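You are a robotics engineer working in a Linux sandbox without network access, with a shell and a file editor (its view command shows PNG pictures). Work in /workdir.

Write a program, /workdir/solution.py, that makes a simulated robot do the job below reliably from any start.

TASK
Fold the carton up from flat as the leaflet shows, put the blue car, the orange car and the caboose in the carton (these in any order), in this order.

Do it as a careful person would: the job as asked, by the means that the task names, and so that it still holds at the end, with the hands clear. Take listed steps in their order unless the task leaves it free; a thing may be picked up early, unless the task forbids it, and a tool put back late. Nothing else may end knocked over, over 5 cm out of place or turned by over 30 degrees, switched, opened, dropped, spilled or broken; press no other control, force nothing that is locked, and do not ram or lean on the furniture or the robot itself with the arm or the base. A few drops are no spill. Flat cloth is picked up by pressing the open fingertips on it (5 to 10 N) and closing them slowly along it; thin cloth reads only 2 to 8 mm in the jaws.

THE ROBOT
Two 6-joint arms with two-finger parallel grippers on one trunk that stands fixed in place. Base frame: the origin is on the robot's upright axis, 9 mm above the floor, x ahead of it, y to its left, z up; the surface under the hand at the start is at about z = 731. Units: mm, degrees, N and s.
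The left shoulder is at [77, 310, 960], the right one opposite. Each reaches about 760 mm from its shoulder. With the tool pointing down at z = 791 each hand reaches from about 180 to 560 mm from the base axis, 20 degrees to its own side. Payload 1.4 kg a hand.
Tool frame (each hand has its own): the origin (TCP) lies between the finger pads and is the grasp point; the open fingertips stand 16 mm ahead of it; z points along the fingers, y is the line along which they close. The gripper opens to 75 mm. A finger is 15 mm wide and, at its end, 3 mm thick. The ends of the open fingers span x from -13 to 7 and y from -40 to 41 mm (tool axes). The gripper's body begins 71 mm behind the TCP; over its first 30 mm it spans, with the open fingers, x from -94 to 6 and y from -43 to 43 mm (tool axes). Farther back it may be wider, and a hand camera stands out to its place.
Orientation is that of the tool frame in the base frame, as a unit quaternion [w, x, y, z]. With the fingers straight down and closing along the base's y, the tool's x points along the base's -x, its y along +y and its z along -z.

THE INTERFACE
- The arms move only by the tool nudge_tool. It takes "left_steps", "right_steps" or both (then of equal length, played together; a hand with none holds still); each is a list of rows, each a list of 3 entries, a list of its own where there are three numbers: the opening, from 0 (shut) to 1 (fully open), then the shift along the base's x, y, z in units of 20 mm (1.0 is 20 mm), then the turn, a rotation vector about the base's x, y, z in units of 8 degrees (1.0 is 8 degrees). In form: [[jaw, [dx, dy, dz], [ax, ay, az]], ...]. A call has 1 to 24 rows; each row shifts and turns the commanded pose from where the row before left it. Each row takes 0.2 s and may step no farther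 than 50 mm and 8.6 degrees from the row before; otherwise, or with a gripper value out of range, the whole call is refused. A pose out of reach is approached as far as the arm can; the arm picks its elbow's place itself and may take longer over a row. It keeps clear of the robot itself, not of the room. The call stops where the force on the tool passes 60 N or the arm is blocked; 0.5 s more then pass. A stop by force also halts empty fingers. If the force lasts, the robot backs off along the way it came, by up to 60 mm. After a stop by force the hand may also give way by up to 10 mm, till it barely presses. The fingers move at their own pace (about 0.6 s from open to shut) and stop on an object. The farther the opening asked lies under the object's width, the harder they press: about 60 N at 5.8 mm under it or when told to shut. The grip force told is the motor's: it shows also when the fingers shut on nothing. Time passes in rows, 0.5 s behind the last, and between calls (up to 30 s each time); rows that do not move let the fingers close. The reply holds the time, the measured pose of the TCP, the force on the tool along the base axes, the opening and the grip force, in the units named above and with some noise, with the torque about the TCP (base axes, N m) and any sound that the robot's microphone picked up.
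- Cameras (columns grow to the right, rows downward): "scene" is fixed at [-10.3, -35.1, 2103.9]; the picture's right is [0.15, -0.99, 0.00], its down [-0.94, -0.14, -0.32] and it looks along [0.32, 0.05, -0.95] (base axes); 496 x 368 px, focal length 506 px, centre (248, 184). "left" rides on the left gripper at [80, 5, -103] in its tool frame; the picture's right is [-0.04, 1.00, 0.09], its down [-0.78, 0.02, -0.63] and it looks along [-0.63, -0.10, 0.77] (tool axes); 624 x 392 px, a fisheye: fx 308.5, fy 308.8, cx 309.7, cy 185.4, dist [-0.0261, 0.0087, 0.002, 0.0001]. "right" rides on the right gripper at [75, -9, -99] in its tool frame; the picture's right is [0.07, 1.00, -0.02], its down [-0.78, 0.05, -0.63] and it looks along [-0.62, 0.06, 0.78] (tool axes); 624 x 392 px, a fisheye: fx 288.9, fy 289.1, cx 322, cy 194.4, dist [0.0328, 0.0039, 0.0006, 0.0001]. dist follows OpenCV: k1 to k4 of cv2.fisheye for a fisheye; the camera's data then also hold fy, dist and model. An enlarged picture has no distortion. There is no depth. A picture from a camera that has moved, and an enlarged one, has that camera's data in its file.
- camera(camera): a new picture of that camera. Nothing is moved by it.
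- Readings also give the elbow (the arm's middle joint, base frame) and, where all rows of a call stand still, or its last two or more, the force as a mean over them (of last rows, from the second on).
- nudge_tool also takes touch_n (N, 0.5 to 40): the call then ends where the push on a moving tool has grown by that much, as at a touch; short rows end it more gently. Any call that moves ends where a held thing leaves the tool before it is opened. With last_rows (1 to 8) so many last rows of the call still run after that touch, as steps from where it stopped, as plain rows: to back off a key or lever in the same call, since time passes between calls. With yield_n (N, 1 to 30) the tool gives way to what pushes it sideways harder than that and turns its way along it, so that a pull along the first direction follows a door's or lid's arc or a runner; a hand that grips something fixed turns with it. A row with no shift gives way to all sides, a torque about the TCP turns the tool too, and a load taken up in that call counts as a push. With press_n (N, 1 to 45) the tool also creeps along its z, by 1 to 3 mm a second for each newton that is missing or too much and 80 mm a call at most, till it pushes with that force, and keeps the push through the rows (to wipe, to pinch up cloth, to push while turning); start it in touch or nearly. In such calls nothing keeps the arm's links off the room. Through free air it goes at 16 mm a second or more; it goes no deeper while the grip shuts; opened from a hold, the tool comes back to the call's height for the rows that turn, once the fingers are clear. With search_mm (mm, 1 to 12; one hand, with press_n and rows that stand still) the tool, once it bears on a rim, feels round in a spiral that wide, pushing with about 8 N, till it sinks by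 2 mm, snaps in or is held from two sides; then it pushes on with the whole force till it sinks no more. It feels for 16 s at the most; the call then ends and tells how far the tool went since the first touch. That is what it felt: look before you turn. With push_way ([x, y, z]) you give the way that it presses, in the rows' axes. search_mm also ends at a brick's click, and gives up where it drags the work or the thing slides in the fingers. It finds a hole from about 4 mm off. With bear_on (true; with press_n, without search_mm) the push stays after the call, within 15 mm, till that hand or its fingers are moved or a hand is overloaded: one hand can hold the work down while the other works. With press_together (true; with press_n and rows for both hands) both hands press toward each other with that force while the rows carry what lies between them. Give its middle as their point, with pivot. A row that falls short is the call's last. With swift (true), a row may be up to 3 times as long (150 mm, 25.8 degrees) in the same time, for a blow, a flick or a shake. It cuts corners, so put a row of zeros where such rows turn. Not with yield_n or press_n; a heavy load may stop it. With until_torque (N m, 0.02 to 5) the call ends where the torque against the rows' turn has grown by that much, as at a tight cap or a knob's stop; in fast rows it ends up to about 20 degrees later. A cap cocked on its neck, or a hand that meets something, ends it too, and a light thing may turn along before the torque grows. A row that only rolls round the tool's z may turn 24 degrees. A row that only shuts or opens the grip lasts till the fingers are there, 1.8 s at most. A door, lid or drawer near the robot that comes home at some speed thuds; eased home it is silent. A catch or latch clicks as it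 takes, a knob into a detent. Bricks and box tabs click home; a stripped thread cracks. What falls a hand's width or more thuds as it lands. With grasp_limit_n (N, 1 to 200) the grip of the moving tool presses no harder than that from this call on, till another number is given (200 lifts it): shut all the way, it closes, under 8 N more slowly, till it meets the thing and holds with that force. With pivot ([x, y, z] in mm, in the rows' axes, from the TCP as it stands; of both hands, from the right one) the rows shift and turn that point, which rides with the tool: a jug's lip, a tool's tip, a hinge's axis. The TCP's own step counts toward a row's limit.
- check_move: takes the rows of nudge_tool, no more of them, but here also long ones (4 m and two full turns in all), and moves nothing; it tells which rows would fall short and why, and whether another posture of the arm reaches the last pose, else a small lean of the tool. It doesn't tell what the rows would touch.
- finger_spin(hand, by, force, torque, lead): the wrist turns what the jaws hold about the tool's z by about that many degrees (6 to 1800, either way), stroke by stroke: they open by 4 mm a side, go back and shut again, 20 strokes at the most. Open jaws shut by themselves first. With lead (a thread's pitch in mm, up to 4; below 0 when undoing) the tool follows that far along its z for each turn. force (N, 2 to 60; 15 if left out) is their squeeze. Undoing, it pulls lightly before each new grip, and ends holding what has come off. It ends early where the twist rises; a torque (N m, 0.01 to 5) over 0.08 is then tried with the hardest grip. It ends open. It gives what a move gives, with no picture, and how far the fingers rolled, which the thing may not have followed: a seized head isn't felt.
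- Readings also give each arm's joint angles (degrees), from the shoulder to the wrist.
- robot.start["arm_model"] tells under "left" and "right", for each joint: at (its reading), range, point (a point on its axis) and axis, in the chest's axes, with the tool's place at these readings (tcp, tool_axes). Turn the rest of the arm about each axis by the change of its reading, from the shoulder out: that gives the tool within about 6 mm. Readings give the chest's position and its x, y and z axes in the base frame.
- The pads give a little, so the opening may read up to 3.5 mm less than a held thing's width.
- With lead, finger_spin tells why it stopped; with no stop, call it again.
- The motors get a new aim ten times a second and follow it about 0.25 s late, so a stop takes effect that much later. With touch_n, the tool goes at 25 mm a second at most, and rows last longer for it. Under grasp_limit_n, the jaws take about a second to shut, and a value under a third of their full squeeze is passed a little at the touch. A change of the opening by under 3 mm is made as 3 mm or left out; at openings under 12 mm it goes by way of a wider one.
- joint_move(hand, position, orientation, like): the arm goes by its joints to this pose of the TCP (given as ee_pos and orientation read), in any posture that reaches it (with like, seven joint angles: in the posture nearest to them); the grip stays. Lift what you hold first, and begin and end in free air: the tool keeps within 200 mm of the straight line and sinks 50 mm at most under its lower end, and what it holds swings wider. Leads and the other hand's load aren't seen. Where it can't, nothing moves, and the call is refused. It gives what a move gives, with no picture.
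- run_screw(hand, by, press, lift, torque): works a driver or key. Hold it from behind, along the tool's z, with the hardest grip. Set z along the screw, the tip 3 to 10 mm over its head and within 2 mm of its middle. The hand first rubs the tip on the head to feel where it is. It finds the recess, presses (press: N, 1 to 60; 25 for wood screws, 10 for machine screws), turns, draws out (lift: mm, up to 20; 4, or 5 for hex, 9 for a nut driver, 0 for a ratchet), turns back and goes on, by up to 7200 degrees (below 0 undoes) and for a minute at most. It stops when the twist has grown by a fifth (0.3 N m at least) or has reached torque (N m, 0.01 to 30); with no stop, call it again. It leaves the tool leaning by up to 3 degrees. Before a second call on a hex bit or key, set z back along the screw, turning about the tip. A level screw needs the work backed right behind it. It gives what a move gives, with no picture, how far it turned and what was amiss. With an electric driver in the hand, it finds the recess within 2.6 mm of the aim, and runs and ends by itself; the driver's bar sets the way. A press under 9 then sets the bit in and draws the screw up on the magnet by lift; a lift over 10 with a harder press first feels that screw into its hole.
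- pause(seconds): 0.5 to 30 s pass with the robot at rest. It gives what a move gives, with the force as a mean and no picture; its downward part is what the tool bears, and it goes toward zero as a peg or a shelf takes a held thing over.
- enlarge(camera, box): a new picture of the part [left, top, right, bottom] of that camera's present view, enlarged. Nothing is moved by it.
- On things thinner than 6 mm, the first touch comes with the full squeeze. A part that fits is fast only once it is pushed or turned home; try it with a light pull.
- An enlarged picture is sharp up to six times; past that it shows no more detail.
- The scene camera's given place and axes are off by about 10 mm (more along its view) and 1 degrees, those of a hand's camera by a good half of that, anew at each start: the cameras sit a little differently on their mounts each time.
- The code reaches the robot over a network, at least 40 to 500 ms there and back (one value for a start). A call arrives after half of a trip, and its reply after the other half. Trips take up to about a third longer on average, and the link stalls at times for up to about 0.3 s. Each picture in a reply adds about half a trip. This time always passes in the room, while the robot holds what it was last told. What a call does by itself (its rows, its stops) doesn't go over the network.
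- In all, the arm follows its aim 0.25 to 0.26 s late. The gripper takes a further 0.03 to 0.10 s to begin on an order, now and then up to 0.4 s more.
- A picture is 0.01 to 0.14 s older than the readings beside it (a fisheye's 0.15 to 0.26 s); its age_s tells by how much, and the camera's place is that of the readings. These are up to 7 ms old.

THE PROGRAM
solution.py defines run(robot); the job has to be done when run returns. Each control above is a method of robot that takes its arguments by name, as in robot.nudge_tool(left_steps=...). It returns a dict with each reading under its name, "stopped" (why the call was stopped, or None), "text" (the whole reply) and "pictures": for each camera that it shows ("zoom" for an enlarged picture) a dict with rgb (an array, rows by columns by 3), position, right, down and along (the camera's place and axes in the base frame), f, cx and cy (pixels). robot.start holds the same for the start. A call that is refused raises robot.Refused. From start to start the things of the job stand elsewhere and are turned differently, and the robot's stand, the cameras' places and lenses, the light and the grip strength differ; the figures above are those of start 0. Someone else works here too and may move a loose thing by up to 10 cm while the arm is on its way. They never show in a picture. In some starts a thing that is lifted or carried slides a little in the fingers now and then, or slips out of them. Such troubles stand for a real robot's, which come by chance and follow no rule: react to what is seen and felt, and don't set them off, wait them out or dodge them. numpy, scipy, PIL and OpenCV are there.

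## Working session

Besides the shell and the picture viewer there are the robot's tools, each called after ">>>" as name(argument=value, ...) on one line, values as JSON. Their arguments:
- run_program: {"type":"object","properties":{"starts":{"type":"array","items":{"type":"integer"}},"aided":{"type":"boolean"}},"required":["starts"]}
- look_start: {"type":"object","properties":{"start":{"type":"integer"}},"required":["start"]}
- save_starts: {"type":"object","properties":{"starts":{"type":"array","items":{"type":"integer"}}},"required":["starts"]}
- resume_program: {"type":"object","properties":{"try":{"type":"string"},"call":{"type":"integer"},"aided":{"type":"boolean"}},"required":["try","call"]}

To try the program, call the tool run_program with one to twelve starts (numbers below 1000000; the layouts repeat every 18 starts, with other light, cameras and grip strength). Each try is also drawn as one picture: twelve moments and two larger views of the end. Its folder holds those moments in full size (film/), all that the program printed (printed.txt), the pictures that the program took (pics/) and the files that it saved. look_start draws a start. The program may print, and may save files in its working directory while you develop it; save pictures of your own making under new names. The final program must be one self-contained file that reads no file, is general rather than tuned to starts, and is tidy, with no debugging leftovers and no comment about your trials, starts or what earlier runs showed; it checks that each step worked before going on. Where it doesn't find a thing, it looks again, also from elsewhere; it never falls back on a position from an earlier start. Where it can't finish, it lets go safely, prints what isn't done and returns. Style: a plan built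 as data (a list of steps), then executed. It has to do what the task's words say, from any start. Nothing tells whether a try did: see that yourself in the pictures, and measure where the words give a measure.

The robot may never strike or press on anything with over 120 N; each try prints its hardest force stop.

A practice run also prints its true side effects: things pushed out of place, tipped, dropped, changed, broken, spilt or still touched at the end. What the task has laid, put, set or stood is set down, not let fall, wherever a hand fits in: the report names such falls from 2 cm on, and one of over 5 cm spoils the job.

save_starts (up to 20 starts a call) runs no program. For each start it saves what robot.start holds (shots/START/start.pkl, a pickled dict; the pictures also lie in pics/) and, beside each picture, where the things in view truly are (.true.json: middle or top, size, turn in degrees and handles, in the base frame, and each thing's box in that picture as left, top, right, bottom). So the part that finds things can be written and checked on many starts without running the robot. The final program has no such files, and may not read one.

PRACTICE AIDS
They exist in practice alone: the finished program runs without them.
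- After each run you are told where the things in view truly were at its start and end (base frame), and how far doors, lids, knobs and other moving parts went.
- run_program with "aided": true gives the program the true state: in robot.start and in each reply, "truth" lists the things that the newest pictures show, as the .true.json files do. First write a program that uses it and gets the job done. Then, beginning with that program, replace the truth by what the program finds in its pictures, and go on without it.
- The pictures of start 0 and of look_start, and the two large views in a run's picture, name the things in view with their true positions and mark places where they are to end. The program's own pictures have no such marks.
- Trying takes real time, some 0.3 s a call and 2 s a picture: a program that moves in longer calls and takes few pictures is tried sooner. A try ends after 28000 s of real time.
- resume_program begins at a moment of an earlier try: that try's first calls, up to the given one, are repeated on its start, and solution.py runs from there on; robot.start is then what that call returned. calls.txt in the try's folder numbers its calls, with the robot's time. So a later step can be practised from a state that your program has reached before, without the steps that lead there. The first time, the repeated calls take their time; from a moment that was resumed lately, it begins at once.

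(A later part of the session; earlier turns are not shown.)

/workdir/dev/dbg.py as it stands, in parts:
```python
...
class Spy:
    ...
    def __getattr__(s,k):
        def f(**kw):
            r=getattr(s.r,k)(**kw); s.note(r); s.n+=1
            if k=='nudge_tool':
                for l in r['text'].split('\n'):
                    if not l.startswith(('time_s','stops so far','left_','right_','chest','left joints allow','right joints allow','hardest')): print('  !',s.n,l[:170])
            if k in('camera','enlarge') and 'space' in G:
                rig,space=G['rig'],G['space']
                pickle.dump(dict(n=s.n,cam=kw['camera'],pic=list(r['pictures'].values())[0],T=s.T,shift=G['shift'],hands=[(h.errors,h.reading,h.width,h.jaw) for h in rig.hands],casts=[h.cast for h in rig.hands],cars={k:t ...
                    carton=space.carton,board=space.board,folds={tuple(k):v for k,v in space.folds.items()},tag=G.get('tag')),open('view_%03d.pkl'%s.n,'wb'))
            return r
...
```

>>> run_program(starts=[21,35,22,29,20,33], aided=true)

```text
start 21: the program ran to its end; ended at 1444 s after 642 calls; force stops 0; side effects: none; picture: runs/074_start21/film.png
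truly, at the start (base frame, mm): carton middle [477.0, 129.0, 744.0], turned -65.0 degrees; blue car middle [599.0, -104.0, 767.0], turned -152.0 degrees; carton inside top [481.0, 130.0, 746.0], turned -65.0 degrees; orange car middle [636.0, -287.0, 751.0], turned -2.0 degrees; caboose middle [451.0, 430.0, 768.0], turned 173.0 degrees; carton left front ear middle [316.0, 213.0, 744.0], turned to 0.0 degrees (shut 90.0, open 0.0); carton left outer wall middle [418.0, 257.0, 744.0], turned to 0.0 degrees (shut 90.0, open 0.0); carton left wall top middle [403.0, 288.0, 744.0], turned to -0.0 degrees (shut 90.0, open 0.0); carton left inner wall middle [389.0, 318.0, 744.0], turned to -0.0 degrees (shut 90.0, open 0.0); carton front wall middle [376.0, 82.0, 744.0], turned to -0.0 degrees (shut 90.0, open 0.0); stock box kit board middle [472.0, 127.0, 738.0], turned -75.0 degrees; carton left back ear middle [517.0, 307.0, 744.0], turned to 0.0 degrees (shut 90.0, open 0.0); caboose second wheelset middle [480.0, 426.0, 748.0], turned to -0.0 degrees (shut 0.0, open 360.0); carton back wall middle [579.0, 176.0, 744.0], turned to -0.0 degrees (shut 90.0, open 0.0); orange car first wheelset middle [579.0, -265.0, 751.0], turned to 12.1 degrees (shut 0.0, open 360.0); carton right front ear middle [438.0, -49.0, 744.0], turned to 0.0 degrees (shut 90.0, open 0.0)
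truly, at the end (base frame, mm): carton middle [430.0, 123.0, 744.0], turned -89.0 degrees; blue car middle [600.0, -104.0, 767.0], turned -152.0 degrees; carton inside top [434.0, 123.0, 746.0], turned -89.0 degrees; orange car middle [636.0, -287.0, 751.0], turned -2.0 degrees; caboose middle [452.0, 430.0, 768.0], turned 173.0 degrees; carton left front ear middle [384.0, 230.0, 774.0], turned to 89.7 degrees (shut 90.0, open 0.0); carton left wall top middle [428.0, 231.0, 805.0], turned to 89.6 degrees (shut 90.0, open 0.0); carton left outer wall middle [428.0, 234.0, 775.0], turned to 89.5 degrees (shut 90.0, open 0.0); carton left inner wall middle [428.0, 227.0, 775.0], turned to 89.7 degrees (shut 90.0, open 0.0); caboose fourth wheelset middle [405.0, 435.0, 748.0], turned to -1.2 degrees (shut 0.0, open 360.0); carton front wall middle [348.0, 122.0, 775.0], turned to 89.0 degrees (shut 90.0, open 0.0); orange car first wheelset middle [579.0, -265.0, 751.0], turned to 12.1 degrees (shut 0.0, open 360.0); stock box kit board middle [473.0, 127.0, 738.0], turned -75.0 degrees; carton back wall middle [512.0, 125.0, 775.0], turned to 89.9 degrees (shut 90.0, open 0.0); orange car second wheelset middle [599.0, -266.0, 751.0], turned to 25.0 degrees (shut 0.0, open 360.0); carton right wall top middle [433.0, -24.0, 796.0], turned to 55.4 degrees (shut 90.0, open 0.0)
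truly, parts that move: carton left front ear turns from 90 (shut) to 0 (open) degrees: 0 at the start, -1 to 94 on the way, 89.7 at the end; carton left outer wall turns from 90 (shut) to 0 (open) degrees: 0 at the start, 0 to 90.4 on the way, 89.5 at the end; carton left wall top turns from 90 (shut) to 0 (open) degrees: -0 at the start, -0.2 to 99.6 on the way, 89.6 at the end; carton left inner wall turns from 90 (shut) to 0 (open) degrees: -0 at the start, -0 to 111.4 on the way, 89.7 at the end; carton front wall turns from 90 (shut) to 0 (open) degrees: -0 at the start, -0 to 96.6 on the way, 89 at the end; carton left back ear turns from 90 (shut) to 0 (open) degrees: 0 at the start, -1.1 to 109.1 on the way, 89.7 at the end; caboose second wheelset turns from 0 (shut) to 360 (open) degrees: -0 at the start, -0 to -0 on the way, -0 at the end; carton back wall turns from 90 (shut) to 0 (open) degrees: -0 at the start, -0 to 97.6 on the way, 89.9 at the end

start 35: the program ran to its end; ended at 1373 s after 675 calls; force stops 0; side effects: none; picture: runs/074_start35/film.png
truly, at the start (base frame, mm): carton middle [388.0, 150.0, 750.0], turned -76.0 degrees; blue car middle [442.0, -144.0, 773.0], turned 2.0 degrees; carton inside top [392.0, 151.0, 752.0], turned -76.0 degrees; orange car middle [443.0, -202.0, 774.0], turned -2.0 degrees; caboose middle [331.0, 422.0, 774.0], turned 52.0 degrees; carton right front ear middle [317.0, -18.0, 750.0], turned to 0.0 degrees (shut 90.0, open 0.0); carton left outer wall middle [353.0, 287.0, 750.0], turned to 0.0 degrees (shut 90.0, open 0.0); stock box kit board middle [387.0, 149.0, 744.0], turned -84.0 degrees; carton front wall middle [280.0, 122.0, 750.0], turned to 0.0 degrees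 (shut 90.0, open 0.0); carton left front ear middle [245.0, 263.0, 750.0], turned to 0.0 degrees (shut 90.0, open 0.0); carton left wall top middle [345.0, 320.0, 750.0], turned to 0.0 degrees (shut 90.0, open 0.0); carton left inner wall middle [337.0, 352.0, 750.0], turned to 0.0 degrees (shut 90.0, open 0.0); carton back wall middle [497.0, 178.0, 750.0], turned to 0.0 degrees (shut 90.0, open 0.0); carton right wall top middle [432.0, -20.0, 750.0], turned to 0.0 degrees (shut 90.0, open 0.0); carton left back ear middle [460.0, 317.0, 750.0], turned to 0.0 degrees (shut 90.0, open 0.0); carton right inner wall middle [440.0, -52.0, 750.0], turned to 0.0 degrees (shut 90.0, open 0.0)
truly, at the end (base frame, mm): carton middle [401.0, 127.0, 750.0], turned -91.0 degrees; blue car middle [350.0, 121.0, 776.0], turned 92.0 degrees; carton inside top [405.0, 127.0, 752.0], turned -91.0 degrees; orange car middle [400.0, 146.0, 777.0], turned 90.0 degrees; caboose middle [446.0, 126.0, 777.0], turned 89.0 degrees; carton left wall top middle [403.0, 235.0, 811.0], turned to 90.8 degrees (shut 90.0, open 0.0); carton left outer wall middle [403.0, 238.0, 781.0], turned to 89.5 degrees (shut 90.0, open 0.0); carton left inner wall middle [403.0, 231.0, 781.0], turned to 88.5 degrees (shut 90.0, open 0.0); carton front wall middle [320.0, 128.0, 781.0], turned to 90.0 degrees (shut 90.0, open 0.0); stock box kit board middle [387.0, 148.0, 744.0], turned -84.0 degrees; carton back wall middle [483.0, 126.0, 781.0], turned to 89.4 degrees (shut 90.0, open 0.0); carton right wall top middle [400.0, 20.0, 811.0], turned to 91.3 degrees (shut 90.0, open 0.0); carton right inner wall middle [400.0, 23.0, 781.0], turned to 88.0 degrees (shut 90.0, open 0.0); carton right outer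 wall middle [400.0, 16.0, 781.0], turned to 89.6 degrees (shut 90.0, open 0.0); stock box leaflet middle [666.0, 230.0, 872.0], turned -83.0 degrees
truly, parts that move: carton right front ear turns from 90 (shut) to 0 (open) degrees: 0 at the start, -9.3 to 102.3 on the way, 89.7 at the end; carton left outer wall turns from 90 (shut) to 0 (open) degrees: 0 at the start, 0 to 90.4 on the way, 89.5 at the end; carton front wall turns from 90 (shut) to 0 (open) degrees: 0 at the start, 0 to 92.5 on the way, 90 at the end; carton left front ear turns from 90 (shut) to 0 (open) degrees: 0 at the start, -9.3 to 101.8 on the way, 89.7 at the end; carton left wall top turns from 90 (shut) to 0 (open) degrees: 0 at the start, 0 to 99.4 on the way, 90.8 at the end; carton left inner wall turns from 90 (shut) to 0 (open) degrees: 0 at the start, -0.1 to 99.7 on the way, 88.5 at the end; carton back wall turns from 90 (shut) to 0 (open) degrees: 0 at the start, 0 to 101.6 on the way, 89.4 at the end; carton right wall top turns from 90 (shut) to 0 (open) degrees: 0 at the start, 0 to 99.8 on the way, 91.3 at the end

start 22: the program ran to its end; ended at 920 s after 519 calls; force stops 0; side effects: none; picture: runs/074_start22/film.png
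truly, at the start (base frame, mm): carton middle [268.0, 178.0, 746.0], turned -59.0 degrees; blue car middle [423.0, -67.0, 769.0], turned -108.0 degrees; carton inside top [272.0, 180.0, 747.0], turned -59.0 degrees; orange car middle [395.0, -191.0, 770.0], turned -169.0 degrees; caboose middle [208.0, 483.0, 770.0], turned -151.0 degrees; carton right front ear middle [247.0, -3.0, 746.0], turned to 0.0 degrees (shut 90.0, open 0.0); carton back wall middle [364.0, 235.0, 746.0], turned to 0.0 degrees (shut 90.0, open 0.0); stock box kit board middle [266.0, 177.0, 740.0], turned -59.0 degrees; carton right wall top middle [358.0, 27.0, 746.0], turned to 0.0 degrees (shut 90.0, open 0.0); carton left back ear middle [289.0, 359.0, 746.0], turned to 0.0 degrees (shut 90.0, open 0.0); carton right inner wall middle [375.0, -1.0, 746.0], turned to 0.0 degrees (shut 90.0, open 0.0); carton right outer wall middle [341.0, 56.0, 746.0], turned to 0.0 degrees (shut 90.0, open 0.0); carton left outer wall middle [195.0, 299.0, 746.0], turned to 0.0 degrees (shut 90.0, open 0.0); carton left wall top middle [178.0, 328.0, 746.0], turned to -0.0 degrees (shut 90.0, open 0.0); carton left inner wall middle [161.0, 357.0, 746.0], turned to -0.0 degrees (shut 90.0, open 0.0); carton front wall middle [172.0, 120.0, 746.0], turned to 0.0 degrees (shut 90.0, open 0.0)
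truly, at the end (base frame, mm): carton middle [358.0, 78.0, 746.0], turned -77.0 degrees; blue car middle [368.0, -241.0, 765.0], turned -104.0 degrees; carton inside top [362.0, 79.0, 747.0], turned -77.0 degrees; orange car middle [416.0, -284.0, 752.0], turned -125.0 degrees; caboose middle [209.0, 483.0, 770.0], turned -151.0 degrees; carton left inner wall middle [312.0, 282.0, 746.0], turned to -0.0 degrees (shut 90.0, open 0.0); orange car fourth wheelset middle [366.0, -320.0, 752.0], turned to -1.4 degrees (shut 0.0, open 360.0); carton left wall top middle [319.0, 249.0, 746.0], turned to -0.0 degrees (shut 90.0, open 0.0); carton left back ear middle [387.0, 201.0, 785.0], turned to 80.7 degrees (shut 90.0, open 0.0); carton left front ear middle [230.0, 198.0, 769.0], turned to -1.7 degrees (shut 90.0, open 0.0); carton left outer wall middle [327.0, 216.0, 746.0], turned to 0.2 degrees (shut 90.0, open 0.0); orange car second wheelset middle [422.0, -241.0, 752.0], turned to 31.2 degrees (shut 0.0, open 360.0); blue car first wheelset middle [382.0, -183.0, 751.0], turned to -2692.7 degrees (shut 0.0, open 360.0); orange car first wheelset middle [433.0, -226.0, 752.0], turned to 4.3 degrees (shut 0.0, open 360.0); stock box kit board middle [266.0, 177.0, 740.0], turned -59.0 degrees; carton right inner wall middle [404.0, -125.0, 746.0], turned to 0.0 degrees (shut 90.0, open 0.0)
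truly, parts that move: carton right front ear turns from 90 (shut) to 0 (open) degrees: 0 at the start, -1.8 to 92.6 on the way, 79.7 at the end; carton back wall turns from 90 (shut) to 0 (open) degrees: 0 at the start, 0 to 103.1 on the way, 72 at the end; carton right wall top turns from 90 (shut) to 0 (open) degrees: 0 at the start, -0.2 to 0 on the way, -0.1 at the end; carton left back ear turns from 90 (shut) to 0 (open) degrees: 0 at the start, -2.5 to 80.8 on the way, 80.7 at the end; carton right inner wall turns from 90 (shut) to 0 (open) degrees: 0 at the start, 0 to 0 on the way, 0 at the end; carton right outer wall turns from 90 (shut) to 0 (open) degrees: 0 at the start, -0.2 to 0.6 on the way, 0.1 at the end; carton left outer wall turns from 90 (shut) to 0 (open) degrees: 0 at the start, 0 to 0.4 on the way, 0.2 at the end; carton left wall top turns from 90 (shut) to 0 (open) degrees: -0 at the start, -0 to -0 on the way, -0 at the end

start 29: the program ran to its end; ended at 1409 s after 660 calls; force stops 0; side effects: none; picture: runs/074_start29/film.png
truly, at the start (base frame, mm): carton middle [429.0, -65.0, 742.0], turned -114.0 degrees; blue car middle [286.0, -329.0, 765.0], turned 141.0 degrees; carton inside top [433.0, -66.0, 744.0], turned -114.0 degrees; orange car middle [293.0, -425.0, 766.0], turned -13.0 degrees; caboose middle [520.0, 222.0, 768.0], turned -26.0 degrees; carton right inner wall middle [343.0, -254.0, 742.0], turned to 0.0 degrees (shut 90.0, open 0.0); carton right wall top middle [357.0, -224.0, 742.0], turned to 0.0 degrees (shut 90.0, open 0.0); carton right outer wall middle [371.0, -193.0, 742.0], turned to 0.0 degrees (shut 90.0, open 0.0); blue car fourth wheelset middle [241.0, -292.0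, 746.0], turned to -0.0 degrees (shut 0.0, open 360.0); carton right back ear middle [470.0, -242.0, 742.0], turned to 0.0 degrees (shut 90.0, open 0.0); carton right front ear middle [269.0, -150.0, 742.0], turned to 0.0 degrees (shut 90.0, open 0.0); stock box kit board middle [433.0, -65.0, 736.0], turned -122.0 degrees; carton back wall middle [531.0, -111.0, 742.0], turned to 0.0 degrees (shut 90.0, open 0.0); carton front wall middle [327.0, -18.0, 742.0], turned to 0.0 degrees (shut 90.0, open 0.0); carton left front ear middle [388.0, 113.0, 742.0], turned to 0.0 degrees (shut 90.0, open 0.0); carton left inner wall middle [516.0, 125.0, 742.0], turned to 0.0 degrees (shut 90.0, open 0.0)
truly, at the end (base frame, mm): carton middle [418.0, -86.0, 742.0], turned -88.0 degrees; blue car middle [467.0, -82.0, 768.0], turned -86.0 degrees; carton inside top [422.0, -86.0, 744.0], turned -88.0 degrees; orange car middle [415.0, -88.0, 761.0], turned -91.0 degrees; caboose middle [362.0, -83.0, 771.0], turned -92.0 degrees; carton right wall top middle [422.0, -194.0, 803.0], turned to 90.2 degrees (shut 90.0, open 0.0); carton right front ear middle [378.0, -196.0, 772.0], turned to 89.7 degrees (shut 90.0, open 0.0); carton right outer wall middle [423.0, -197.0, 773.0], turned to 89.5 degrees (shut 90.0, open 0.0); carton right inner wall middle [422.0, -190.0, 773.0], turned to 89.2 degrees (shut 90.0, open 0.0); carton front wall middle [336.0, -90.0, 773.0], turned to 89.4 degrees (shut 90.0, open 0.0); carton back wall middle [500.0, -83.0, 773.0], turned to 89.4 degrees (shut 90.0, open 0.0); carton left wall top middle [413.0, 21.0, 803.0], turned to 90.8 degrees (shut 90.0, open 0.0); stock box kit board middle [432.0, -66.0, 736.0], turned -122.0 degrees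; carton left outer wall middle [413.0, 25.0, 773.0], turned to 89.5 degrees (shut 90.0, open 0.0); orange car first wheelset middle [436.0, -31.0, 761.0], turned to 91.0 degrees (shut 0.0, open 360.0); carton left inner wall middle [413.0, 18.0, 773.0], turned to 88.5 degrees (shut 90.0, open 0.0)
truly, parts that move: carton right inner wall turns from 90 (shut) to 0 (open) degrees: 0 at the start, 0 to 112.1 on the way, 89.2 at the end; carton right wall top turns from 90 (shut) to 0 (open) degrees: 0 at the start, -0.1 to 99.6 on the way, 90.2 at the end; carton right outer wall turns from 90 (shut) to 0 (open) degrees: 0 at the start, 0 to 90.4 on the way, 89.5 at the end; blue car fourth wheelset turns from 0 (shut) to 360 (open) degrees: -0 at the start, -1.2 to -0 on the way, -1.2 at the end; carton right back ear turns from 90 (shut) to 0 (open) degrees: 0 at the start, -1.1 to 107.5 on the way, 89.7 at the end; carton right front ear turns from 90 (shut) to 0 (open) degrees: 0 at the start, -2.3 to 93.5 on the way, 89.7 at the end; carton back wall turns from 90 (shut) to 0 (open) degrees: 0 at the start, 0 to 105.4 on the way, 89.4 at the end; carton front wall turns from 90 (shut) to 0 (open) degrees: 0 at the start, 0 to 96.7 on the way, 89.4 at the end

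start 20: the program ran to its end; ended at 1524 s after 764 calls; force stops 1, the hardest at 66 N; side effects: none; picture: runs/074_start20/film.png
truly, at the start (base frame, mm): carton middle [350.0, 186.0, 746.0], turned -71.0 degrees; blue car middle [420.0, -76.0, 769.0], turned -148.0 degrees; carton inside top [353.0, 188.0, 748.0], turned -71.0 degrees; orange car middle [550.0, -147.0, 770.0], turned -179.0 degrees; caboose middle [273.0, 508.0, 772.0], turned 123.0 degrees; carton left outer wall middle [304.0, 320.0, 746.0], turned to 0.0 degrees (shut 90.0, open 0.0); carton left wall top middle [293.0, 353.0, 746.0], turned to 0.0 degrees (shut 90.0, open 0.0); carton left front ear middle [198.0, 288.0, 746.0], turned to 0.0 degrees (shut 90.0, open 0.0); carton left inner wall middle [283.0, 384.0, 746.0], turned to 0.0 degrees (shut 90.0, open 0.0); carton front wall middle [243.0, 150.0, 746.0], turned to 0.0 degrees (shut 90.0, open 0.0); stock box kit board middle [347.0, 184.0, 740.0], turned -75.0 degrees; carton left back ear middle [408.0, 359.0, 746.0], turned to 0.0 degrees (shut 90.0, open 0.0); carton back wall middle [456.0, 222.0, 746.0], turned to 0.0 degrees (shut 90.0, open 0.0); carton right outer wall middle [395.0, 52.0, 746.0], turned to 0.0 degrees (shut 90.0, open 0.0); carton right front ear middle [291.0, 14.0, 746.0], turned to 0.0 degrees (shut 90.0, open 0.0); carton right wall top middle [406.0, 20.0, 746.0], turned to 0.0 degrees (shut 90.0, open 0.0)
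truly, at the end (base frame, mm): carton middle [379.0, 185.0, 746.0], turned -94.0 degrees; blue car middle [377.0, 184.0, 772.0], turned -93.0 degrees; carton inside top [383.0, 185.0, 748.0], turned -94.0 degrees; orange car middle [327.0, 204.0, 773.0], turned -98.0 degrees; caboose middle [428.0, 191.0, 775.0], turned 89.0 degrees; carton left wall top middle [385.0, 293.0, 807.0], turned to 93.8 degrees (shut 90.0, open 0.0); carton left outer wall middle [386.0, 296.0, 777.0], turned to 89.6 degrees (shut 90.0, open 0.0); carton left inner wall middle [385.0, 289.0, 777.0], turned to 85.5 degrees (shut 90.0, open 0.0); carton front wall middle [297.0, 190.0, 777.0], turned to 89.9 degrees (shut 90.0, open 0.0); stock box kit board middle [346.0, 184.0, 740.0], turned -75.0 degrees; carton back wall middle [460.0, 180.0, 777.0], turned to 90.6 degrees (shut 90.0, open 0.0); carton right wall top middle [372.0, 78.0, 808.0], turned to 89.5 degrees (shut 90.0, open 0.0); carton right inner wall middle [372.0, 81.0, 777.0], turned to 89.9 degrees (shut 90.0, open 0.0); carton right outer wall middle [372.0, 74.0, 777.0], turned to 89.5 degrees (shut 90.0, open 0.0); stock box leaflet middle [632.0, 258.0, 869.0], turned -80.0 degrees
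truly, parts that move: carton left outer wall turns from 90 (shut) to 0 (open) degrees: 0 at the start, 0 to 90.4 on the way, 89.6 at the end; carton left wall top turns from 90 (shut) to 0 (open) degrees: 0 at the start, -0.2 to 99.6 on the way, 93.8 at the end; carton left front ear turns from 90 (shut) to 0 (open) degrees: 0 at the start, -1.7 to 90.5 on the way, 89.7 at the end; carton left inner wall turns from 90 (shut) to 0 (open) degrees: 0 at the start, -0.3 to 111.4 on the way, 85.5 at the end; carton front wall turns from 90 (shut) to 0 (open) degrees: 0 at the start, 0 to 97.4 on the way, 89.9 at the end; carton left back ear turns from 90 (shut) to 0 (open) degrees: 0 at the start, -8.8 to 125.2 on the way, 89.7 at the end; carton back wall turns from 90 (shut) to 0 (open) degrees: 0 at the start, 0 to 103.4 on the way, 90.6 at the end; carton right outer wall turns from 90 (shut) to 0 (open) degrees: 0 at the start, 0 to 90.4 on the way, 89.5 at the end

start 33: the program ran to its end; ended at 1060 s after 558 calls; force stops 0; side effects: none; picture: runs/074_start33/film.png
truly, at the start (base frame, mm): carton middle [479.0, -78.0, 745.0], turned -93.0 degrees; blue car middle [449.0, -374.0, 768.0], turned -20.0 degrees; carton inside top [483.0, -78.0, 747.0], turned -93.0 degrees; orange car middle [482.0, -456.0, 769.0], turned 177.0 degrees; caboose middle [616.0, 163.0, 771.0], turned 96.0 degrees; carton left front ear middle [375.0, 72.0, 745.0], turned to 0.0 degrees (shut 90.0, open 0.0); carton front wall middle [367.0, -72.0, 745.0], turned to 0.0 degrees (shut 90.0, open 0.0); carton left outer wall middle [486.0, 63.0, 745.0], turned to 0.0 degrees (shut 90.0, open 0.0); carton left wall top middle [488.0, 97.0, 745.0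], turned to 0.0 degrees (shut 90.0, open 0.0); carton left inner wall middle [489.0, 131.0, 745.0], turned to 0.0 degrees (shut 90.0, open 0.0); stock box kit board middle [482.0, -79.0, 739.0], turned -99.0 degrees; carton right front ear middle [361.0, -217.0, 745.0], turned to 0.0 degrees (shut 90.0, open 0.0); carton left back ear middle [597.0, 61.0, 745.0], turned to 0.0 degrees (shut 90.0, open 0.0); carton right outer wall middle [471.0, -219.0, 745.0], turned to 0.0 degrees (shut 90.0, open 0.0); carton back wall middle [591.0, -84.0, 745.0], turned to 0.0 degrees (shut 90.0, open 0.0); carton right wall top middle [470.0, -253.0, 745.0], turned to 0.0 degrees (shut 90.0, open 0.0)
truly, at the end (base frame, mm): carton middle [435.0, -20.0, 745.0], turned -92.0 degrees; blue car middle [388.0, -25.0, 771.0], turned 89.0 degrees; carton inside top [439.0, -20.0, 747.0], turned -92.0 degrees; orange car middle [484.0, -16.0, 772.0], turned -92.0 degrees; caboose middle [430.0, -26.0, 774.0], turned 88.0 degrees; carton right wall top middle [432.0, -128.0, 806.0], turned to 90.3 degrees (shut 90.0, open 0.0); carton right front ear middle [387.0, -127.0, 775.0], turned to 89.7 degrees (shut 90.0, open 0.0); carton right outer wall middle [432.0, -131.0, 776.0], turned to 89.5 degrees (shut 90.0, open 0.0); carton right inner wall middle [432.0, -124.0, 776.0], turned to 89.0 degrees (shut 90.0, open 0.0); carton left wall top middle [438.0, 87.0, 806.0], turned to 91.8 degrees (shut 90.0, open 0.0); carton left outer wall middle [438.0, 91.0, 776.0], turned to 89.5 degrees (shut 90.0, open 0.0); carton left inner wall middle [438.0, 84.0, 776.0], turned to 87.5 degrees (shut 90.0, open 0.0); carton front wall middle [353.0, -18.0, 776.0], turned to 89.3 degrees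 (shut 90.0, open 0.0); stock box kit board middle [482.0, -79.0, 739.0], turned -99.0 degrees; carton back wall middle [517.0, -23.0, 776.0], turned to 89.3 degrees (shut 90.0, open 0.0)
truly, parts that move: carton left front ear turns from 90 (shut) to 0 (open) degrees: 0 at the start, -1.9 to 90 on the way, 89.7 at the end; carton front wall turns from 90 (shut) to 0 (open) degrees: 0 at the start, 0 to 95.7 on the way, 89.3 at the end; carton left outer wall turns from 90 (shut) to 0 (open) degrees: 0 at the start, 0 to 90.4 on the way, 89.5 at the end; carton left wall top turns from 90 (shut) to 0 (open) degrees: 0 at the start, 0 to 99.5 on the way, 91.8 at the end; carton left inner wall turns from 90 (shut) to 0 (open) degrees: 0 at the start, 0 to 108.1 on the way, 87.5 at the end; carton right front ear turns from 90 (shut) to 0 (open) degrees: 0 at the start, -1.9 to 92.3 on the way, 89.7 at the end; carton left back ear turns from 90 (shut) to 0 (open) degrees: 0 at the start, -1.1 to 90 on the way, 89.7 at the end; carton right outer wall turns from 90 (shut) to 0 (open) degrees: 0 at the start, 0 to 90.4 on the way, 89.5 at the end
```

```bash
cd /workdir; cp -r src tmp/src_074
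cat > tools/brief.sh <<'EOF'
#!/bin/bash
for r in "$@"; do echo "# $r"; grep -E "^==|LOOK|While|CAN|Not done|END|!|found|haul" runs/$r/log.txt | sed -E 's/ r[0-9]+ c[0-9]+ LOOK/:/; s/ t[0-9]+:/:/; s/ err( -?[0-4]){10} \|.{0,3}( -?[0-9]+){2}//; s/heard: click, click/CK/; s/haul (.).*c=/haul \1/; s/ sb0//' | cut -c1-${W:-130} | awk '/^==|CK|haul/{printf "%s ",$0; next}{print}'; done
EOF
tools/brief.sh 074_start22 074_start21
```

```text
# 074_start22
  ! 5 head pan, tilt: [15.0, 66.2]
  ! 6 head pan, tilt: [15.0, 66.2]
  ! 9 head pan, tilt: [15.0, 66.2]
  ! 11 head pan, tilt: [15.0, 66.2]
  ! 12 head pan, tilt: [15.0, 66.2]
  ! 15 head pan, tilt: [15.0, 66.2]
  ! 16 head pan, tilt: [15.0, 66.2]
  ! 19 head pan, tilt: [15.0, 66.2]
  ! 20 head pan, tilt: [15.0, 66.2]
  ! 23 head pan, tilt: [15.0, 66.2]
  ! 24 head pan, tilt: [15.0, 66.2]
  ! 27 head pan, tilt: [15.0, 66.2]
  ! 28 head pan, tilt: [15.0, 66.2]
  ! 31 head pan, tilt: [15.0, 66.2]
  ! 32 head pan, tilt: [15.0, 66.2]
  ! 35 head pan, tilt: [15.0, 66.2]
  ! 36 head pan, tilt: [15.0, 66.2]
  ! 39 head pan, tilt: [15.0, 66.2]
  ! 40 head pan, tilt: [15.0, 66.2]
  ! 43 head pan, tilt: [15.0, 66.2]
  ! 44 head pan, tilt: [15.0, 66.2]
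  ! 45 head pan, tilt: [15.0, 66.2]
  ! 48 head pan, tilt: [15.0, 66.2]
  ! 49 head pan, tilt: [15.0, 66.2]
  ! 52 head pan, tilt: [15.0, 66.2]
  ! 53 head pan, tilt: [15.0, 66.2]
  ! 56 head pan, tilt: [15.0, 66.2]
  ! 57 head pan, tilt: [15.0, 66.2]
  ! 60 head pan, tilt: [15.0, 66.2]
  ! 61 head pan, tilt: [15.0, 66.2]
  ! 64 head pan, tilt: [15.0, 66.2]
  ! 65 head pan, tilt: [15.0, 66.2]
  ! 68 head pan, tilt: [15.0, 66.2]
  ! 69 head pan, tilt: [15.0, 66.2]
  ! 72 head pan, tilt: [15.0, 66.2]
  ! 73 head pan, tilt: [15.0, 66.2]
  ! 76 head pan, tilt: [15.0, 66.2]
  ! 77 head pan, tilt: [15.0, 66.2]
  ! 80 head pan, tilt: [15.0, 66.2]
  ! 81 head pan, tilt: [15.0, 66.2]
  ! 84 head pan, tilt: [15.0, 66.2]
  ! 85 head pan, tilt: [15.0, 66.2]
  ! 88 head pan, tilt: [15.0, 66.2]
  ! 89 head pan, tilt: [15.0, 66.2]
  ! 92 head pan, tilt: [15.0, 66.2]
  ! 93 head pan, tilt: [15.0, 66.2]
  ! 96 head pan, tilt: [15.0, 66.2]
  ! 97 head pan, tilt: [15.0, 66.2]
  ! 100 head pan, tilt: [15.0, 66.2]
  ! 101 head pan, tilt: [15.0, 66.2]
  ! 104 head pan, tilt: [15.0, 66.2]
  ! 105 head pan, tilt: [15.0, 66.2]
  ! 108 head pan, tilt: [15.0, 66.2]
  ! 109 head pan, tilt: [15.0, 66.2]
  ! 112 head pan, tilt: [15.0, 66.2]
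  ! 113 head pan, tilt: [15.0, 66.2]
114 found ca[1 -2 -6 y0 r0 L-2]
== wall 1 0 42   ! 116 head pan, tilt: [15.0, 66.2]
  ! 118 head pan, tilt: [15.0, 66.2]
  ! 119 head pan, tilt: [15.0, 66.2]
  ! 121 head pan, tilt: [15.0, 66.2]
  ! 122 head pan, tilt: [15.0, 66.2]
  ! 123 head pan, tilt: [15.0, 66.2]
  ! 124 head pan, tilt: [15.0, 66.2]
  ! 125 head pan, tilt: [15.0, 66.2]
  ! 126 head pan, tilt: [15.0, 66.2]
  ! 128 head pan, tilt: [15.0, 66.2]
  ! 130 head pan, tilt: [15.0, 66.2]
  ! 132 head pan, tilt: [15.0, 66.2]
133: 0 0 0 0 0 0 0 0 0 0 err -1 0 54 1 1 0 0 0 1 2 | -1 1 0
== wall -1 0 inf   ! 135 head pan, tilt: [15.0, 66.2]
  ! 136 head pan, tilt: [15.0, 66.2]
  ! 138 head pan, tilt: [15.0, 66.2]
  ! 139 head pan, tilt: [15.0, 66.2]
  ! 140 head pan, tilt: [15.0, 66.2]
  ! 141 head pan, tilt: [15.0, 66.2]
  ! 142 head pan, tilt: [15.0, 66.2]
  ! 143 head pan, tilt: [15.0, 66.2]
  ! 145 head pan, tilt: [15.0, 66.2]
  ! 147 head pan, tilt: [15.0, 66.2]
  ! 149 head pan, tilt: [15.0, 66.2]
150: 16 0 0 0 0 0 0 0 0 0 err 1 0 54 0 1 1 0 0 1 1 | 0 0 0
== wall -1 0 67   ! 152 head pan, tilt: [15.0, 66.2]
  ! 153 head pan, tilt: [15.0, 66.2]
  ! 155 head pan, tilt: [15.0, 66.2]
  ! 156 head pan, tilt: [15.0, 66.2]
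  ! 157 head pan, tilt: [15.0, 66.2]
  ! 158 head pan, tilt: [15.0, 66.2]
  ! 159 head pan, tilt: [15.0, 66.2]
  ! 160 head pan, tilt: [15.0, 66.2]
  ! 162 head pan, tilt: [15.0, 66.2]
  ! 164 head pan, tilt: [15.0, 66.2]
  ! 166 head pan, tilt: [15.0, 66.2]
167: 26 0 0 0 0 0 0 0 0 0 err 1 0 54 0 0 1 0 -1 3 2 | 0 1 0
== wall -1 0 67   ! 169 head pan, tilt: [15.0, 66.2]
  ! 170 head pan, tilt: [15.0, 66.2]
  ! 172 head pan, tilt: [15.0, 66.2]
  ! 173 head pan, tilt: [15.0, 66.2]
  ! 174 head pan, tilt: [15.0, 66.2]
  ! 175 head pan, tilt: [15.0, 66.2]
  ! 177 head pan, tilt: [15.0, 66.2]
  ! 178 head pan, tilt: [15.0, 66.2]
  ! 180 head pan, tilt: [15.0, 66.2]
  ! 181 head pan, tilt: [15.0, 66.2]
  ! 182 head pan, tilt: [15.0, 66.2]
  ! 183 head pan, tilt: [15.0, 66.2]
  ! 184 head pan, tilt: [15.0, 66.2]
  ! 186 head pan, tilt: [15.0, 66.2]
  ! 188 head pan, tilt: [15.0, 66.2]
  ! 190 head pan, tilt: [15.0, 66.2]
191: 30 0 0 0 0 0 0 0 0 0 err -2 0 -5 1 2 0 0 0 1 1 | -1 2 0
== wall 1 0 47 sb1   ! 193 head pan, tilt: [15.0, 66.2]
  ! 195 head pan, tilt: [15.0, 66.2]
  ! 196 head pan, tilt: [15.0, 66.2]
  ! 198 head pan, tilt: [15.0, 66.2]
  ! 199 head pan, tilt: [15.0, 66.2]
  ! 200 head pan, tilt: [15.0, 66.2]
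  ! 201 head pan, tilt: [15.0, 66.2]
  ! 202 head pan, tilt: [15.0, 66.2]
  ! 203 head pan, tilt: [15.0, 66.2]
  ! 204 head pan, tilt: [15.0, 66.2]
  ! 205 head pan, tilt: [15.0, 66.2]
  ! 207 head pan, tilt: [15.0, 66.2]
  ! 209 head pan, tilt: [15.0, 66.2]
  ! 211 head pan, tilt: [15.0, 66.2]
212: 30 16 0 0 0 0 0 0 0 0 err 1 0 -5 1 1 1 0 0 1 2 | 0 0 1
== wall 1 0 30 sb1   ! 214 head pan, tilt: [15.0, 66.2]
  ! 216 head pan, tilt: [15.0, 66.2]
  ! 217 head pan, tilt: [15.0, 66.2]
  ! 219 head pan, tilt: [15.0, 66.2]
  ! 220 head pan, tilt: [15.0, 66.2]
  ! 221 head pan, tilt: [15.0, 66.2]
  ! 222 head pan, tilt: [15.0, 66.2]
  ! 223 head pan, tilt: [15.0, 66.2]
  ! 224 head pan, tilt: [15.0, 66.2]
  ! 225 head pan, tilt: [15.0, 66.2]
  ! 227 head pan, tilt: [15.0, 66.2]
  ! 229 head pan, tilt: [15.0, 66.2]
  ! 231 head pan, tilt: [15.0, 66.2]
232: 30 24 0 0 0 0 0 0 0 0 err 0 0 -5 1 0 0 0 0 1 2 | -1 1 1
== wall 1 0 10 sb1   ! 234 head pan, tilt: [15.0, 66.2]
  ! 266 head pan, tilt: [15.0, 66.2]
  ! 298 head pan, tilt: [15.0, 66.2]
  ! 330 head pan, tilt: [15.0, 66.2]
While trying to raise the front and the back wall: no free way for the right hand
  ! 332 head pan, tilt: [15.0, 66.2]
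  ! 334 head pan, tilt: [15.0, 66.2]
  ! 336 head pan, tilt: [15.0, 66.2]
337: 30 24 0 0 0 0 0 0 0 0 err 1 0 -5 1 0 1 0 2 -1 1 | -1 0 0
== wall 1 0 10 sb2   ! 339 head pan, tilt: [15.0, 66.2]
  ! 340 head pan, tilt: [15.0, 66.2]
  ! 342 head pan, tilt: [15.0, 66.2]
  ! 343 head pan, tilt: [15.0, 66.2]
  ! 344 head pan, tilt: [15.0, 66.2]
  ! 346 head pan, tilt: [15.0, 66.2]
  ! 347 head pan, tilt: [15.0, 66.2]
  ! 349 head pan, tilt: [15.0, 66.2]
  ! 350 head pan, tilt: [15.0, 66.2]
  ! 351 head pan, tilt: [15.0, 66.2]
  ! 352 head pan, tilt: [15.0, 66.2]
  ! 354 head pan, tilt: [15.0, 66.2]
  ! 356 head pan, tilt: [15.0, 66.2]
  ! 358 head pan, tilt: [15.0, 66.2]
359: 30 71 0 -2 0 -2 0 0 0 0 err 2 0 -5 0 0 1 0 1 0 0 | -2 1 0
== wall -1 0 inf sb1   ! 361 head pan, tilt: [15.0, 66.2]
  ! 363 head pan, tilt: [15.0, 66.2]
  ! 364 head pan, tilt: [15.0, 66.2]
  ! 366 head pan, tilt: [15.0, 66.2]
  ! 367 head pan, tilt: [15.0, 66.2]
  ! 368 head pan, tilt: [15.0, 66.2]
368 haul l(348, 76, 747, -78)   ! 369 head pan, tilt: [15.0, 66.2]
  ! 371 head pan, tilt: [15.0, 66.2]
  ! 373 head pan, tilt: [15.0, 66.2]
  ! 375 head pan, tilt: [15.0, 66.2]
376: 30 71 0 -2 0 -2 0 0 0 0
  ! 378 head pan, tilt: [15.0, 66.2]
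  ! 379 head pan, tilt: [15.0, 66.2]
  ! 381 head pan, tilt: [15.0, 66.2]
  ! 382 head pan, tilt: [15.0, 66.2]
  ! 383 head pan, tilt: [15.0, 66.2]
  ! 384 head pan, tilt: [15.0, 66.2]
  ! 386 head pan, tilt: [15.0, 66.2]
  ! 387 head pan, tilt: [15.0, 66.2]
  ! 389 head pan, tilt: [15.0, 66.2]
  ! 390 head pan, tilt: [15.0, 66.2]
  ! 391 head pan, tilt: [15.0, 66.2]
  ! 392 head pan, tilt: [15.0, 66.2]
  ! 394 head pan, tilt: [15.0, 66.2]
  ! 396 head pan, tilt: [15.0, 66.2]
  ! 398 head pan, tilt: [15.0, 66.2]
399: 71 71 -2 -2 -2 -2 0 0 0 0
== ear -1 -1 13   ! 401 head pan, tilt: [15.0, 66.2]
  ! 402 head pan, tilt: [15.0, 66.2]
  ! 404 head pan, tilt: [15.0, 66.2]
  ! 405 head pan, tilt: [15.0, 66.2]
  ! 406 head pan, tilt: [15.0, 66.2]
  ! 408 head pan, tilt: [15.0, 66.2]
  ! 409 head pan, tilt: [15.0, 66.2]
  ! 411 head pan, tilt: [15.0, 66.2]
  ! 412 head pan, tilt: [15.0, 66.2]
  ! 413 head pan, tilt: [15.0, 66.2]
  ! 414 head pan, tilt: [15.0, 66.2]
  ! 415 head pan, tilt: [15.0, 66.2]
  ! 417 head pan, tilt: [15.0, 66.2]
  ! 419 head pan, tilt: [15.0, 66.2]
  ! 421 head pan, tilt: [15.0, 66.2]
422: 56 71 -2 -2 80 -2 0 0 0 0
== ear 1 -1 14   ! 424 head pan, tilt: [15.0, 66.2]
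  ! 425 head pan, tilt: [15.0, 66.2]
  ! 427 head pan, tilt: [15.0, 66.2]
  ! 428 head pan, tilt: [15.0, 66.2]
  ! 429 head pan, tilt: [15.0, 66.2]
  ! 430 head pan, tilt: [15.0, 66.2]
  ! 432 head pan, tilt: [15.0, 66.2]
  ! 433 head pan, tilt: [15.0, 66.2]
  ! 435 head pan, tilt: [15.0, 66.2]
  ! 436 head pan, tilt: [15.0, 66.2]
  ! 437 head pan, tilt: [15.0, 66.2]
  ! 438 head pan, tilt: [15.0, 66.2]
  ! 439 head pan, tilt: [15.0, 66.2]
  ! 441 head pan, tilt: [15.0, 66.2]
  ! 443 head pan, tilt: [15.0, 66.2]
  ! 445 head pan, tilt: [15.0, 66.2]
446: 56 58 -2 -2 80 82 0 0 0 0
== ear -1 1 inf While trying to fold the four ears in: the hands have no room for it
  ! 448 head pan, tilt: [15.0, 66.2]
  ! 450 head pan, tilt: [15.0, 66.2]
  ! 452 head pan, tilt: [15.0, 66.2]
453: 56 58 -2 -2 80 82 0 0 0 0
== ear 1 1 inf   ! 455 head pan, tilt: [15.0, 66.2]
  ! 457 head pan, tilt: [15.0, 66.2]
  ! 458 head pan, tilt: [15.0, 66.2]
  ! 460 head pan, tilt: [15.0, 66.2]
  ! 461 head pan, tilt: [15.0, 66.2]
  ! 462 head pan, tilt: [15.0, 66.2]
462 haul l(310, 52, 746, -79)   ! 463 head pan, tilt: [15.0, 66.2]
  ! 465 head pan, tilt: [15.0, 66.2]
  ! 467 head pan, tilt: [15.0, 66.2]
  ! 469 head pan, tilt: [15.0, 66.2]
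470: 56 72 -2 -2 80 82 0 0 0 0
  ! 472 head pan, tilt: [15.0, 66.2]
  ! 473 head pan, tilt: [15.0, 66.2]
  ! 475 head pan, tilt: [15.0, 66.2]
  ! 476 head pan, tilt: [15.0, 66.2]
  ! 477 head pan, tilt: [15.0, 66.2]
  ! 479 head pan, tilt: [15.0, 66.2]
  ! 480 head pan, tilt: [15.0, 66.2]
  ! 482 head pan, tilt: [15.0, 66.2]
  ! 483 head pan, tilt: [15.0, 66.2]
  ! 484 head pan, tilt: [15.0, 66.2]
  ! 485 head pan, tilt: [15.0, 66.2]
  ! 486 head pan, tilt: [15.0, 66.2]
  ! 488 head pan, tilt: [15.0, 66.2]
  ! 490 head pan, tilt: [15.0, 66.2]
  ! 492 head pan, tilt: [15.0, 66.2]
493: 56 59 -2 81 80 82 0 0 0 0
== ear -1 1 inf sb1   ! 495 head pan, tilt: [15.0, 66.2]
  ! 496 head pan, tilt: [15.0, 66.2]
  ! 498 head pan, tilt: [15.0, 66.2]
  ! 499 head pan, tilt: [15.0, 66.2]
  ! 500 head pan, tilt: [15.0, 66.2]
500 haul l(358, 78, 748, -77)   ! 501 head pan, tilt: [15.0, 66.2]
  ! 503 head pan, tilt: [15.0, 66.2]
  ! 505 head pan, tilt: [15.0, 66.2]
  ! 507 head pan, tilt: [15.0, 66.2]
508: 56 72 -2 81 80 82 0 0 0 0
While trying to fold the four ears in: the hands have no room for it
  ! 510 head pan, tilt: [15.0, 66.2]
  ! 512 head pan, tilt: [15.0, 66.2]
  ! 514 head pan, tilt: [15.0, 66.2]
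515: 56 72 -2 81 80 82 0 0 0 0
== ear -1 1 inf sb2 CAN'T dev stop
  ! 517 head pan, tilt: [15.0, 66.2]
  ! 519 head pan, tilt: [15.0, 66.2]
Not done: fold the four ears in (1 of 4 left)
Not done: raise the side walls (2 of 2 left)
Not done: roll the side walls over till their tabs click (2 of 2 left)
Not done: put the cars in the carton (3 of 3 left)
END 519 919.5
# 074_start21
63 found ca[3 -5 -2 y1 r0 L-6] bl[-2 -1 -1 y0 r0 L+0] or[1 3 1 y1 r90 L+0]
== wall -1 0 5   ! 76 left hand out of reach, approached as far as the arm can: row 6 (row 6: joint 4 at its end (1 is at the shoulder); short by
While trying to raise the front and the back wall: a pose was out of reach
  ! 79 left hand out of reach, approached as far as the arm can: row 2 (row 2: joint 4 at its end (1 is at the shoulder); short by
86: 13 0 0 0 0 0 0 0 0 0
== wall -1 0 6   ! 98 left hand out of reach, approached as far as the arm can: row 6 (row 6: joint 4 at its end (1 is at the shoulder); short by
While trying to raise the front and the back wall: a pose was out of reach
  ! 101 left hand out of reach, approached as far as the arm can: row 1 (row 1: joint 4 at its end (1 is at the shoulder); short b
108: 24 0 0 0 0 0 0 0 0 0
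== wall -1 0 2 130: 71 0 -1 0 -1 0 0 0 0 0 err 0 0 0 0 0 0 -2 0 1 5 | -1 1 0
== wall 1 0 32 139 haul l(412, 138, 744, -76) 147: 71 0 -1 0 -1 0 0 0 0 0
164: 71 16 -1 0 -1 0 0 0 0 0
== wall 1 0 20 181: 71 26 -1 0 -1 0 0 0 0 0
== wall 1 0 20 205: 71 71 -1 -1 -1 -1 0 0 0 0
== ear 1 1 14 228: 71 56 -1 79 -1 -1 0 0 0 0
== ear -1 -1 15 251: 63 56 -1 79 82 -1 0 0 0 0
== ear -1 1 23 276: 59 56 79 79 82 -1 0 0 0 0
== ear 1 -1 26 300: 59 56 79 79 82 77 0 0 0 0
== outer 0 1 11 337: 72 56 79 79 81 77 0 34 38 0
== outer 0 -1 21 364: 71 72 79 79 82 77 33 22 38 43
== inner 0 -1 10 While trying to roll the side walls over till their tabs click: something props the inner wall up
413: 72 72 78 79 82 77 51 14 38 62
== inner 0 -1 10 sb1 While trying to roll the side walls over till their tabs click: something props the inner wall up
451: 72 72 78 79 82 77 52 14 38 62 err 0 0 0 0 0 0 -2 2 -1 120 | 0 3 0
== inner 0 1 inf 461 haul l(431, 124, 745, -87) 469: 72 71 78 79 82 77 49 14 38 62
While trying to roll the side walls over till their tabs click: the hands have no room for it
476: 72 71 78 79 82 77 49 14 38 62
== inner 0 -1 15 sb2 485 haul l(429, 122, 745, -88) 493: 72 71 78 79 82 77 49 13 38 62
While trying to roll the side walls over till their tabs click: something props the inner wall up
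530: 72 72 78 79 82 77 52 14 38 62
== inner 0 1 0 sb1   ! 558 stopped in row 19 (left hand): the held thing left the tool; the commanded pose is now the measured one
  ! 560 CK 569: 86 90 90 90 83 88 44 90 179 62
== inner 0 1 0 sb1 583: 86 90 90 90 84 88 44 90 179 62
== inner 0 -1 5 sb3 592 haul l(429, 120, 745, -89) 600: 89 90 90 90 86 88 44 90 179 62
While trying to roll the side walls over till their tabs click: something props the inner wall up
638: 89 90 90 90 87 88 52 90 179 65 err -1 1 0 0 1 -1 -2 0 0 5 | 2 4 0
== inner 0 -1 5 sb4 CAN'T dev stop
Not done: roll the side walls over till their tabs click (1 of 2 left)
Not done: put the cars in the carton (3 of 3 left)
END 642 1443.9
```

```bash
cd /workdir && sed -i "s/'time_s','stops so far'/'time_s','head pan','stops so far'/" dev/dbg.py && sed -i '/head pan/d' runs/074*/log.txt && cat > tools/brief.sh <<'EOF'
#!/bin/bash
for r in "$@"; do echo "# $r"; grep -E "^==|LOOK|While|CAN|Not done|END|!|found|haul" runs/$r/log.txt | sed -E 's/ r[0-9]+ c[0-9]+ LOOK/:/; s/ t[0-9]+:/:/; s/ err( -?[0-6]){10} \|( -?[0-9]+){3}//; s/ +! [0-9]+ heard: click.*/CK/; s/[0-9]+ haul (.).*c=/haul \1/; s/ sb0//; s/While trying to [^:]*:/TROUBLE/; s/( -?[0-2])+$//; s/\[[^]]*\]//g; s/, approached as far as the arm can//; s/ \(1 is at.*//; s/; the commanded.*//;s/: (89|90|91|88) (89|90|91|88) 90 90 90 90 90 90 179 179/: box/' | cut -c1-${W:-130} | awk '/^==|CK|haul|TROUBLE/{printf "%s ",$0; next}{print}' | awk '/^== (ear|wall)[ 0-9-]*: [ 0-9-]*$/{printf "%s%s ",substr($2,1,1),$5; next}{print}'; done
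EOF
tools/brief.sh 074_start35 074_start29 074_start20 074_start33; grep -c "" runs/074*/calls.txt; grep -h LOOK runs/074*/log.txt | cut -c1-22 | sort -k3.2n | tail -1
```

```text
# 074_start35
75 found bl or ca
w8 w6 w5 == wall -1 0 63 haul l(401, 120, 752, -89) 154: 0 73 0 -6 0 -6
174: 13 72 0 -6 0 -6
w7 w5 e11 e13 e15 e18 == outer 344: 74 58 86 81 78 81 0 33 34
== outer 0 -1 inf haul l(410, 172, 752, -108) 362: 74 58 86 80 78 80 0 32 34
389: 74 58 86 80 79 81 35 32 34 39
== inner 0 1 5   ! 418 stopped in row 15 (left hand): the held thing left the tool
  ! 419 stopped in row 8 (left hand): the held thing left the tool
CK 431: 87 88 90 90 82 83 32 90 179 39
== inner 447: 87 88 90 90 82 83 32 90 179 39
== inner 0 -1 6 TROUBLE something props the inner wall up 485: 87 87 90 90 86 86 50 90 179 44
== inner 0 -1 inf sb1 haul l(427, 150, 750, -91) 502: 90 87 90 90 88 85 50 90 179 44 err 0 3 0 0 -2 0 -3 0 0 7 | 0 6
  ! 518 stopped in row 8 (right hand): the held thing left the tool
  ! 520 stopped in row 5 (right hand): the held thing left the tool
  ! 521 stopped in row 16 (right hand): the held thing left the tool
CK 537: box
== inner 0 -1 0 sb1 555: box
== blue car 40 haul l(401, 127, 751, -91) 572: box
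605: box bl(-51 -7 27 t0)
== caboose 638: box bl(-51 -7 27 t0) ca(45 0 28 t0)
== orange car 8 671: box bl(-51 -7 27 t0) ca(45 0 28 t0) or(-1 19 28 t0)
END 675 1373.0
# 074_start29
64 found ca bl or
w4 w4 w3 == wall 1 0 33 haul r(418, -63, 743, -97) 144: 72
164: 72 16
w15 w14 e15 e17 e18 e19 == outer 335: 72 57 80 81 80 78 33 0 0 38
== outer 0 1 33 haul r(419, -85, 742, -90) 352: 72 57 80 81 80 78 31 0 0 38
378: 72 57 80 81 80 78 30 33 41 38
== inner 0 -1 10   ! 405 stopped in row 17 (right hand): the held thing left the tool
CK 417: 87 87 80 81 90 90 90 29 40 179
== inner   ! 433 stopped in row 17 (left hand): the held thing left the tool
  ! 434 stopped in row 2 (left hand): the held thing left the tool
CK 445: box
== inner 466: box
== inner 483: box
== blue car 5 514: box bl(47 0 27 t0)
== orange car TROUBLE the orange car isn't where it was 538: box bl(47 0 27 t0)
== caboose 580: box bl(47 0 27 t0) ca(-49 2 30 t0)
== orange car 0 sb1   ! 599 stopped in row 8 (right hand): the held thing left the tool
TROUBLE the orange car isn't in the fingers 624: box bl(47 0 27 t0) ca(-49 2 30 t0)
== orange car 8 sb2 656: box bl(49 2 27 t0) ca(-56 5 30 t0) or(-3 -2 20 t89)
END 660 1409.0
# 074_start20
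65 found ca bl or
w18 w31 == wall 1 0 6   ! 108 stopped in row 8 (left hand): the force on the tool passed its limit at 66 N (the readings are from after the stop)
TROUBLE stopped in row 8 (left hand): the force on the tool passed its limit at 66 N (the readings are from after the stop) 118: 15 19
w5 == wall -1 0 35 haul l(403, 198, 750, -71) 163: 15 73 0 -9 0 -9
185: 23 73 0 -9 0 -9
w11 e13 e17 == ear 1 1 inf haul l(350, 193, 746, -88) 294: 72 73 78 -9 80 -8
323: 72 66 78 85 80 -8
e12 == outer 0 1 3 373: 72 58 78 84 80 81 0 33 35 0 err 0 0 0 0 0 0 0 1 142 0 |
== outer 0 -1 65 haul l(358, 195, 746, -106) 389: 72 58 78 84 80 81 0 31 35 0 err 0 0 0 0 0 0 0 1 146 0 |
415: 72 58 78 84 80 81 33 28 35 45
== inner 0 1 10   ! 442 stopped in row 13 (left hand): the held thing left the tool
  ! 443 stopped in row 8 (left hand): the held thing left the tool
CK 456: 87 90 90 90 80 86 29 90 179 44
== inner 471: 87 90 90 90 80 86 29 90 179 44
== inner TROUBLE something props the inner wall up 502: 88 90 90 90 83 86 35 90 179 59
== inner 0 -1 inf sb1 haul l(384, 196, 747, -90) 526: 91 90 90 90 88 86 34 90 179 58
553: 90 88 90 90 83 82 12 90 179 90
== inner 0 -1 20 sb2 haul l(377, 180, 747, -95) 569: 90 88 90 90 82 82 12 90 179 90
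  ! 591 stopped in row 6 (right hand): the held thing left the tool
CK 610: box
== inner 0 -1 0 sb2 628: box
== blue car 12 TROUBLE the blue car isn't where it was   ! 646 left hand out of reach: row 5 (row 5: joint 4 at its end
654: box
== orange car 10 685: box or(-49 14 28 t0)
== caboose 719: box or(-49 14 28 t0) ca(44 3 30 t0)
== blue car 5 sb1 760: box or(-53 15 28 t0) ca(48 9 30 t0) bl(-2 -1 27 t0)
END 764 1523.6
# 074_start33
63 found ca bl or
w10 w10 w10 == wall 1 0 inf haul r(451, -20, 745, -89) 140: 72
158: 71 16
w25 w24 e13 e14 e16 e22 == outer 325: 72 59 80 82 83 80 33 0 0 36
== outer 353: 72 59 81 82 83 80 25 35 37 35
== inner 0 -1 5 CK 392: 87 90 81 85 90 90 90 24 37 179
== inner CK 423: box
== inner 438: box
== inner 454: box
== blue car 22 491: box bl(-47 -7 27 t0)
== orange car 5 523: box bl(-47 -7 27 t0) or(48 6 28 t0)
== caboose 22 554: box bl(-47 -7 27 t0) or(49 6 28 t0) ca(-5 -6 30 t0)
END 558 1059.5
runs/074_start20/calls.txt:764
runs/074_start21/calls.txt:642
runs/074_start22/calls.txt:519
runs/074_start29/calls.txt:660
runs/074_start33/calls.txt:558
runs/074_start35/calls.txt:675
99 t175 r218 c44 LOOK 
```

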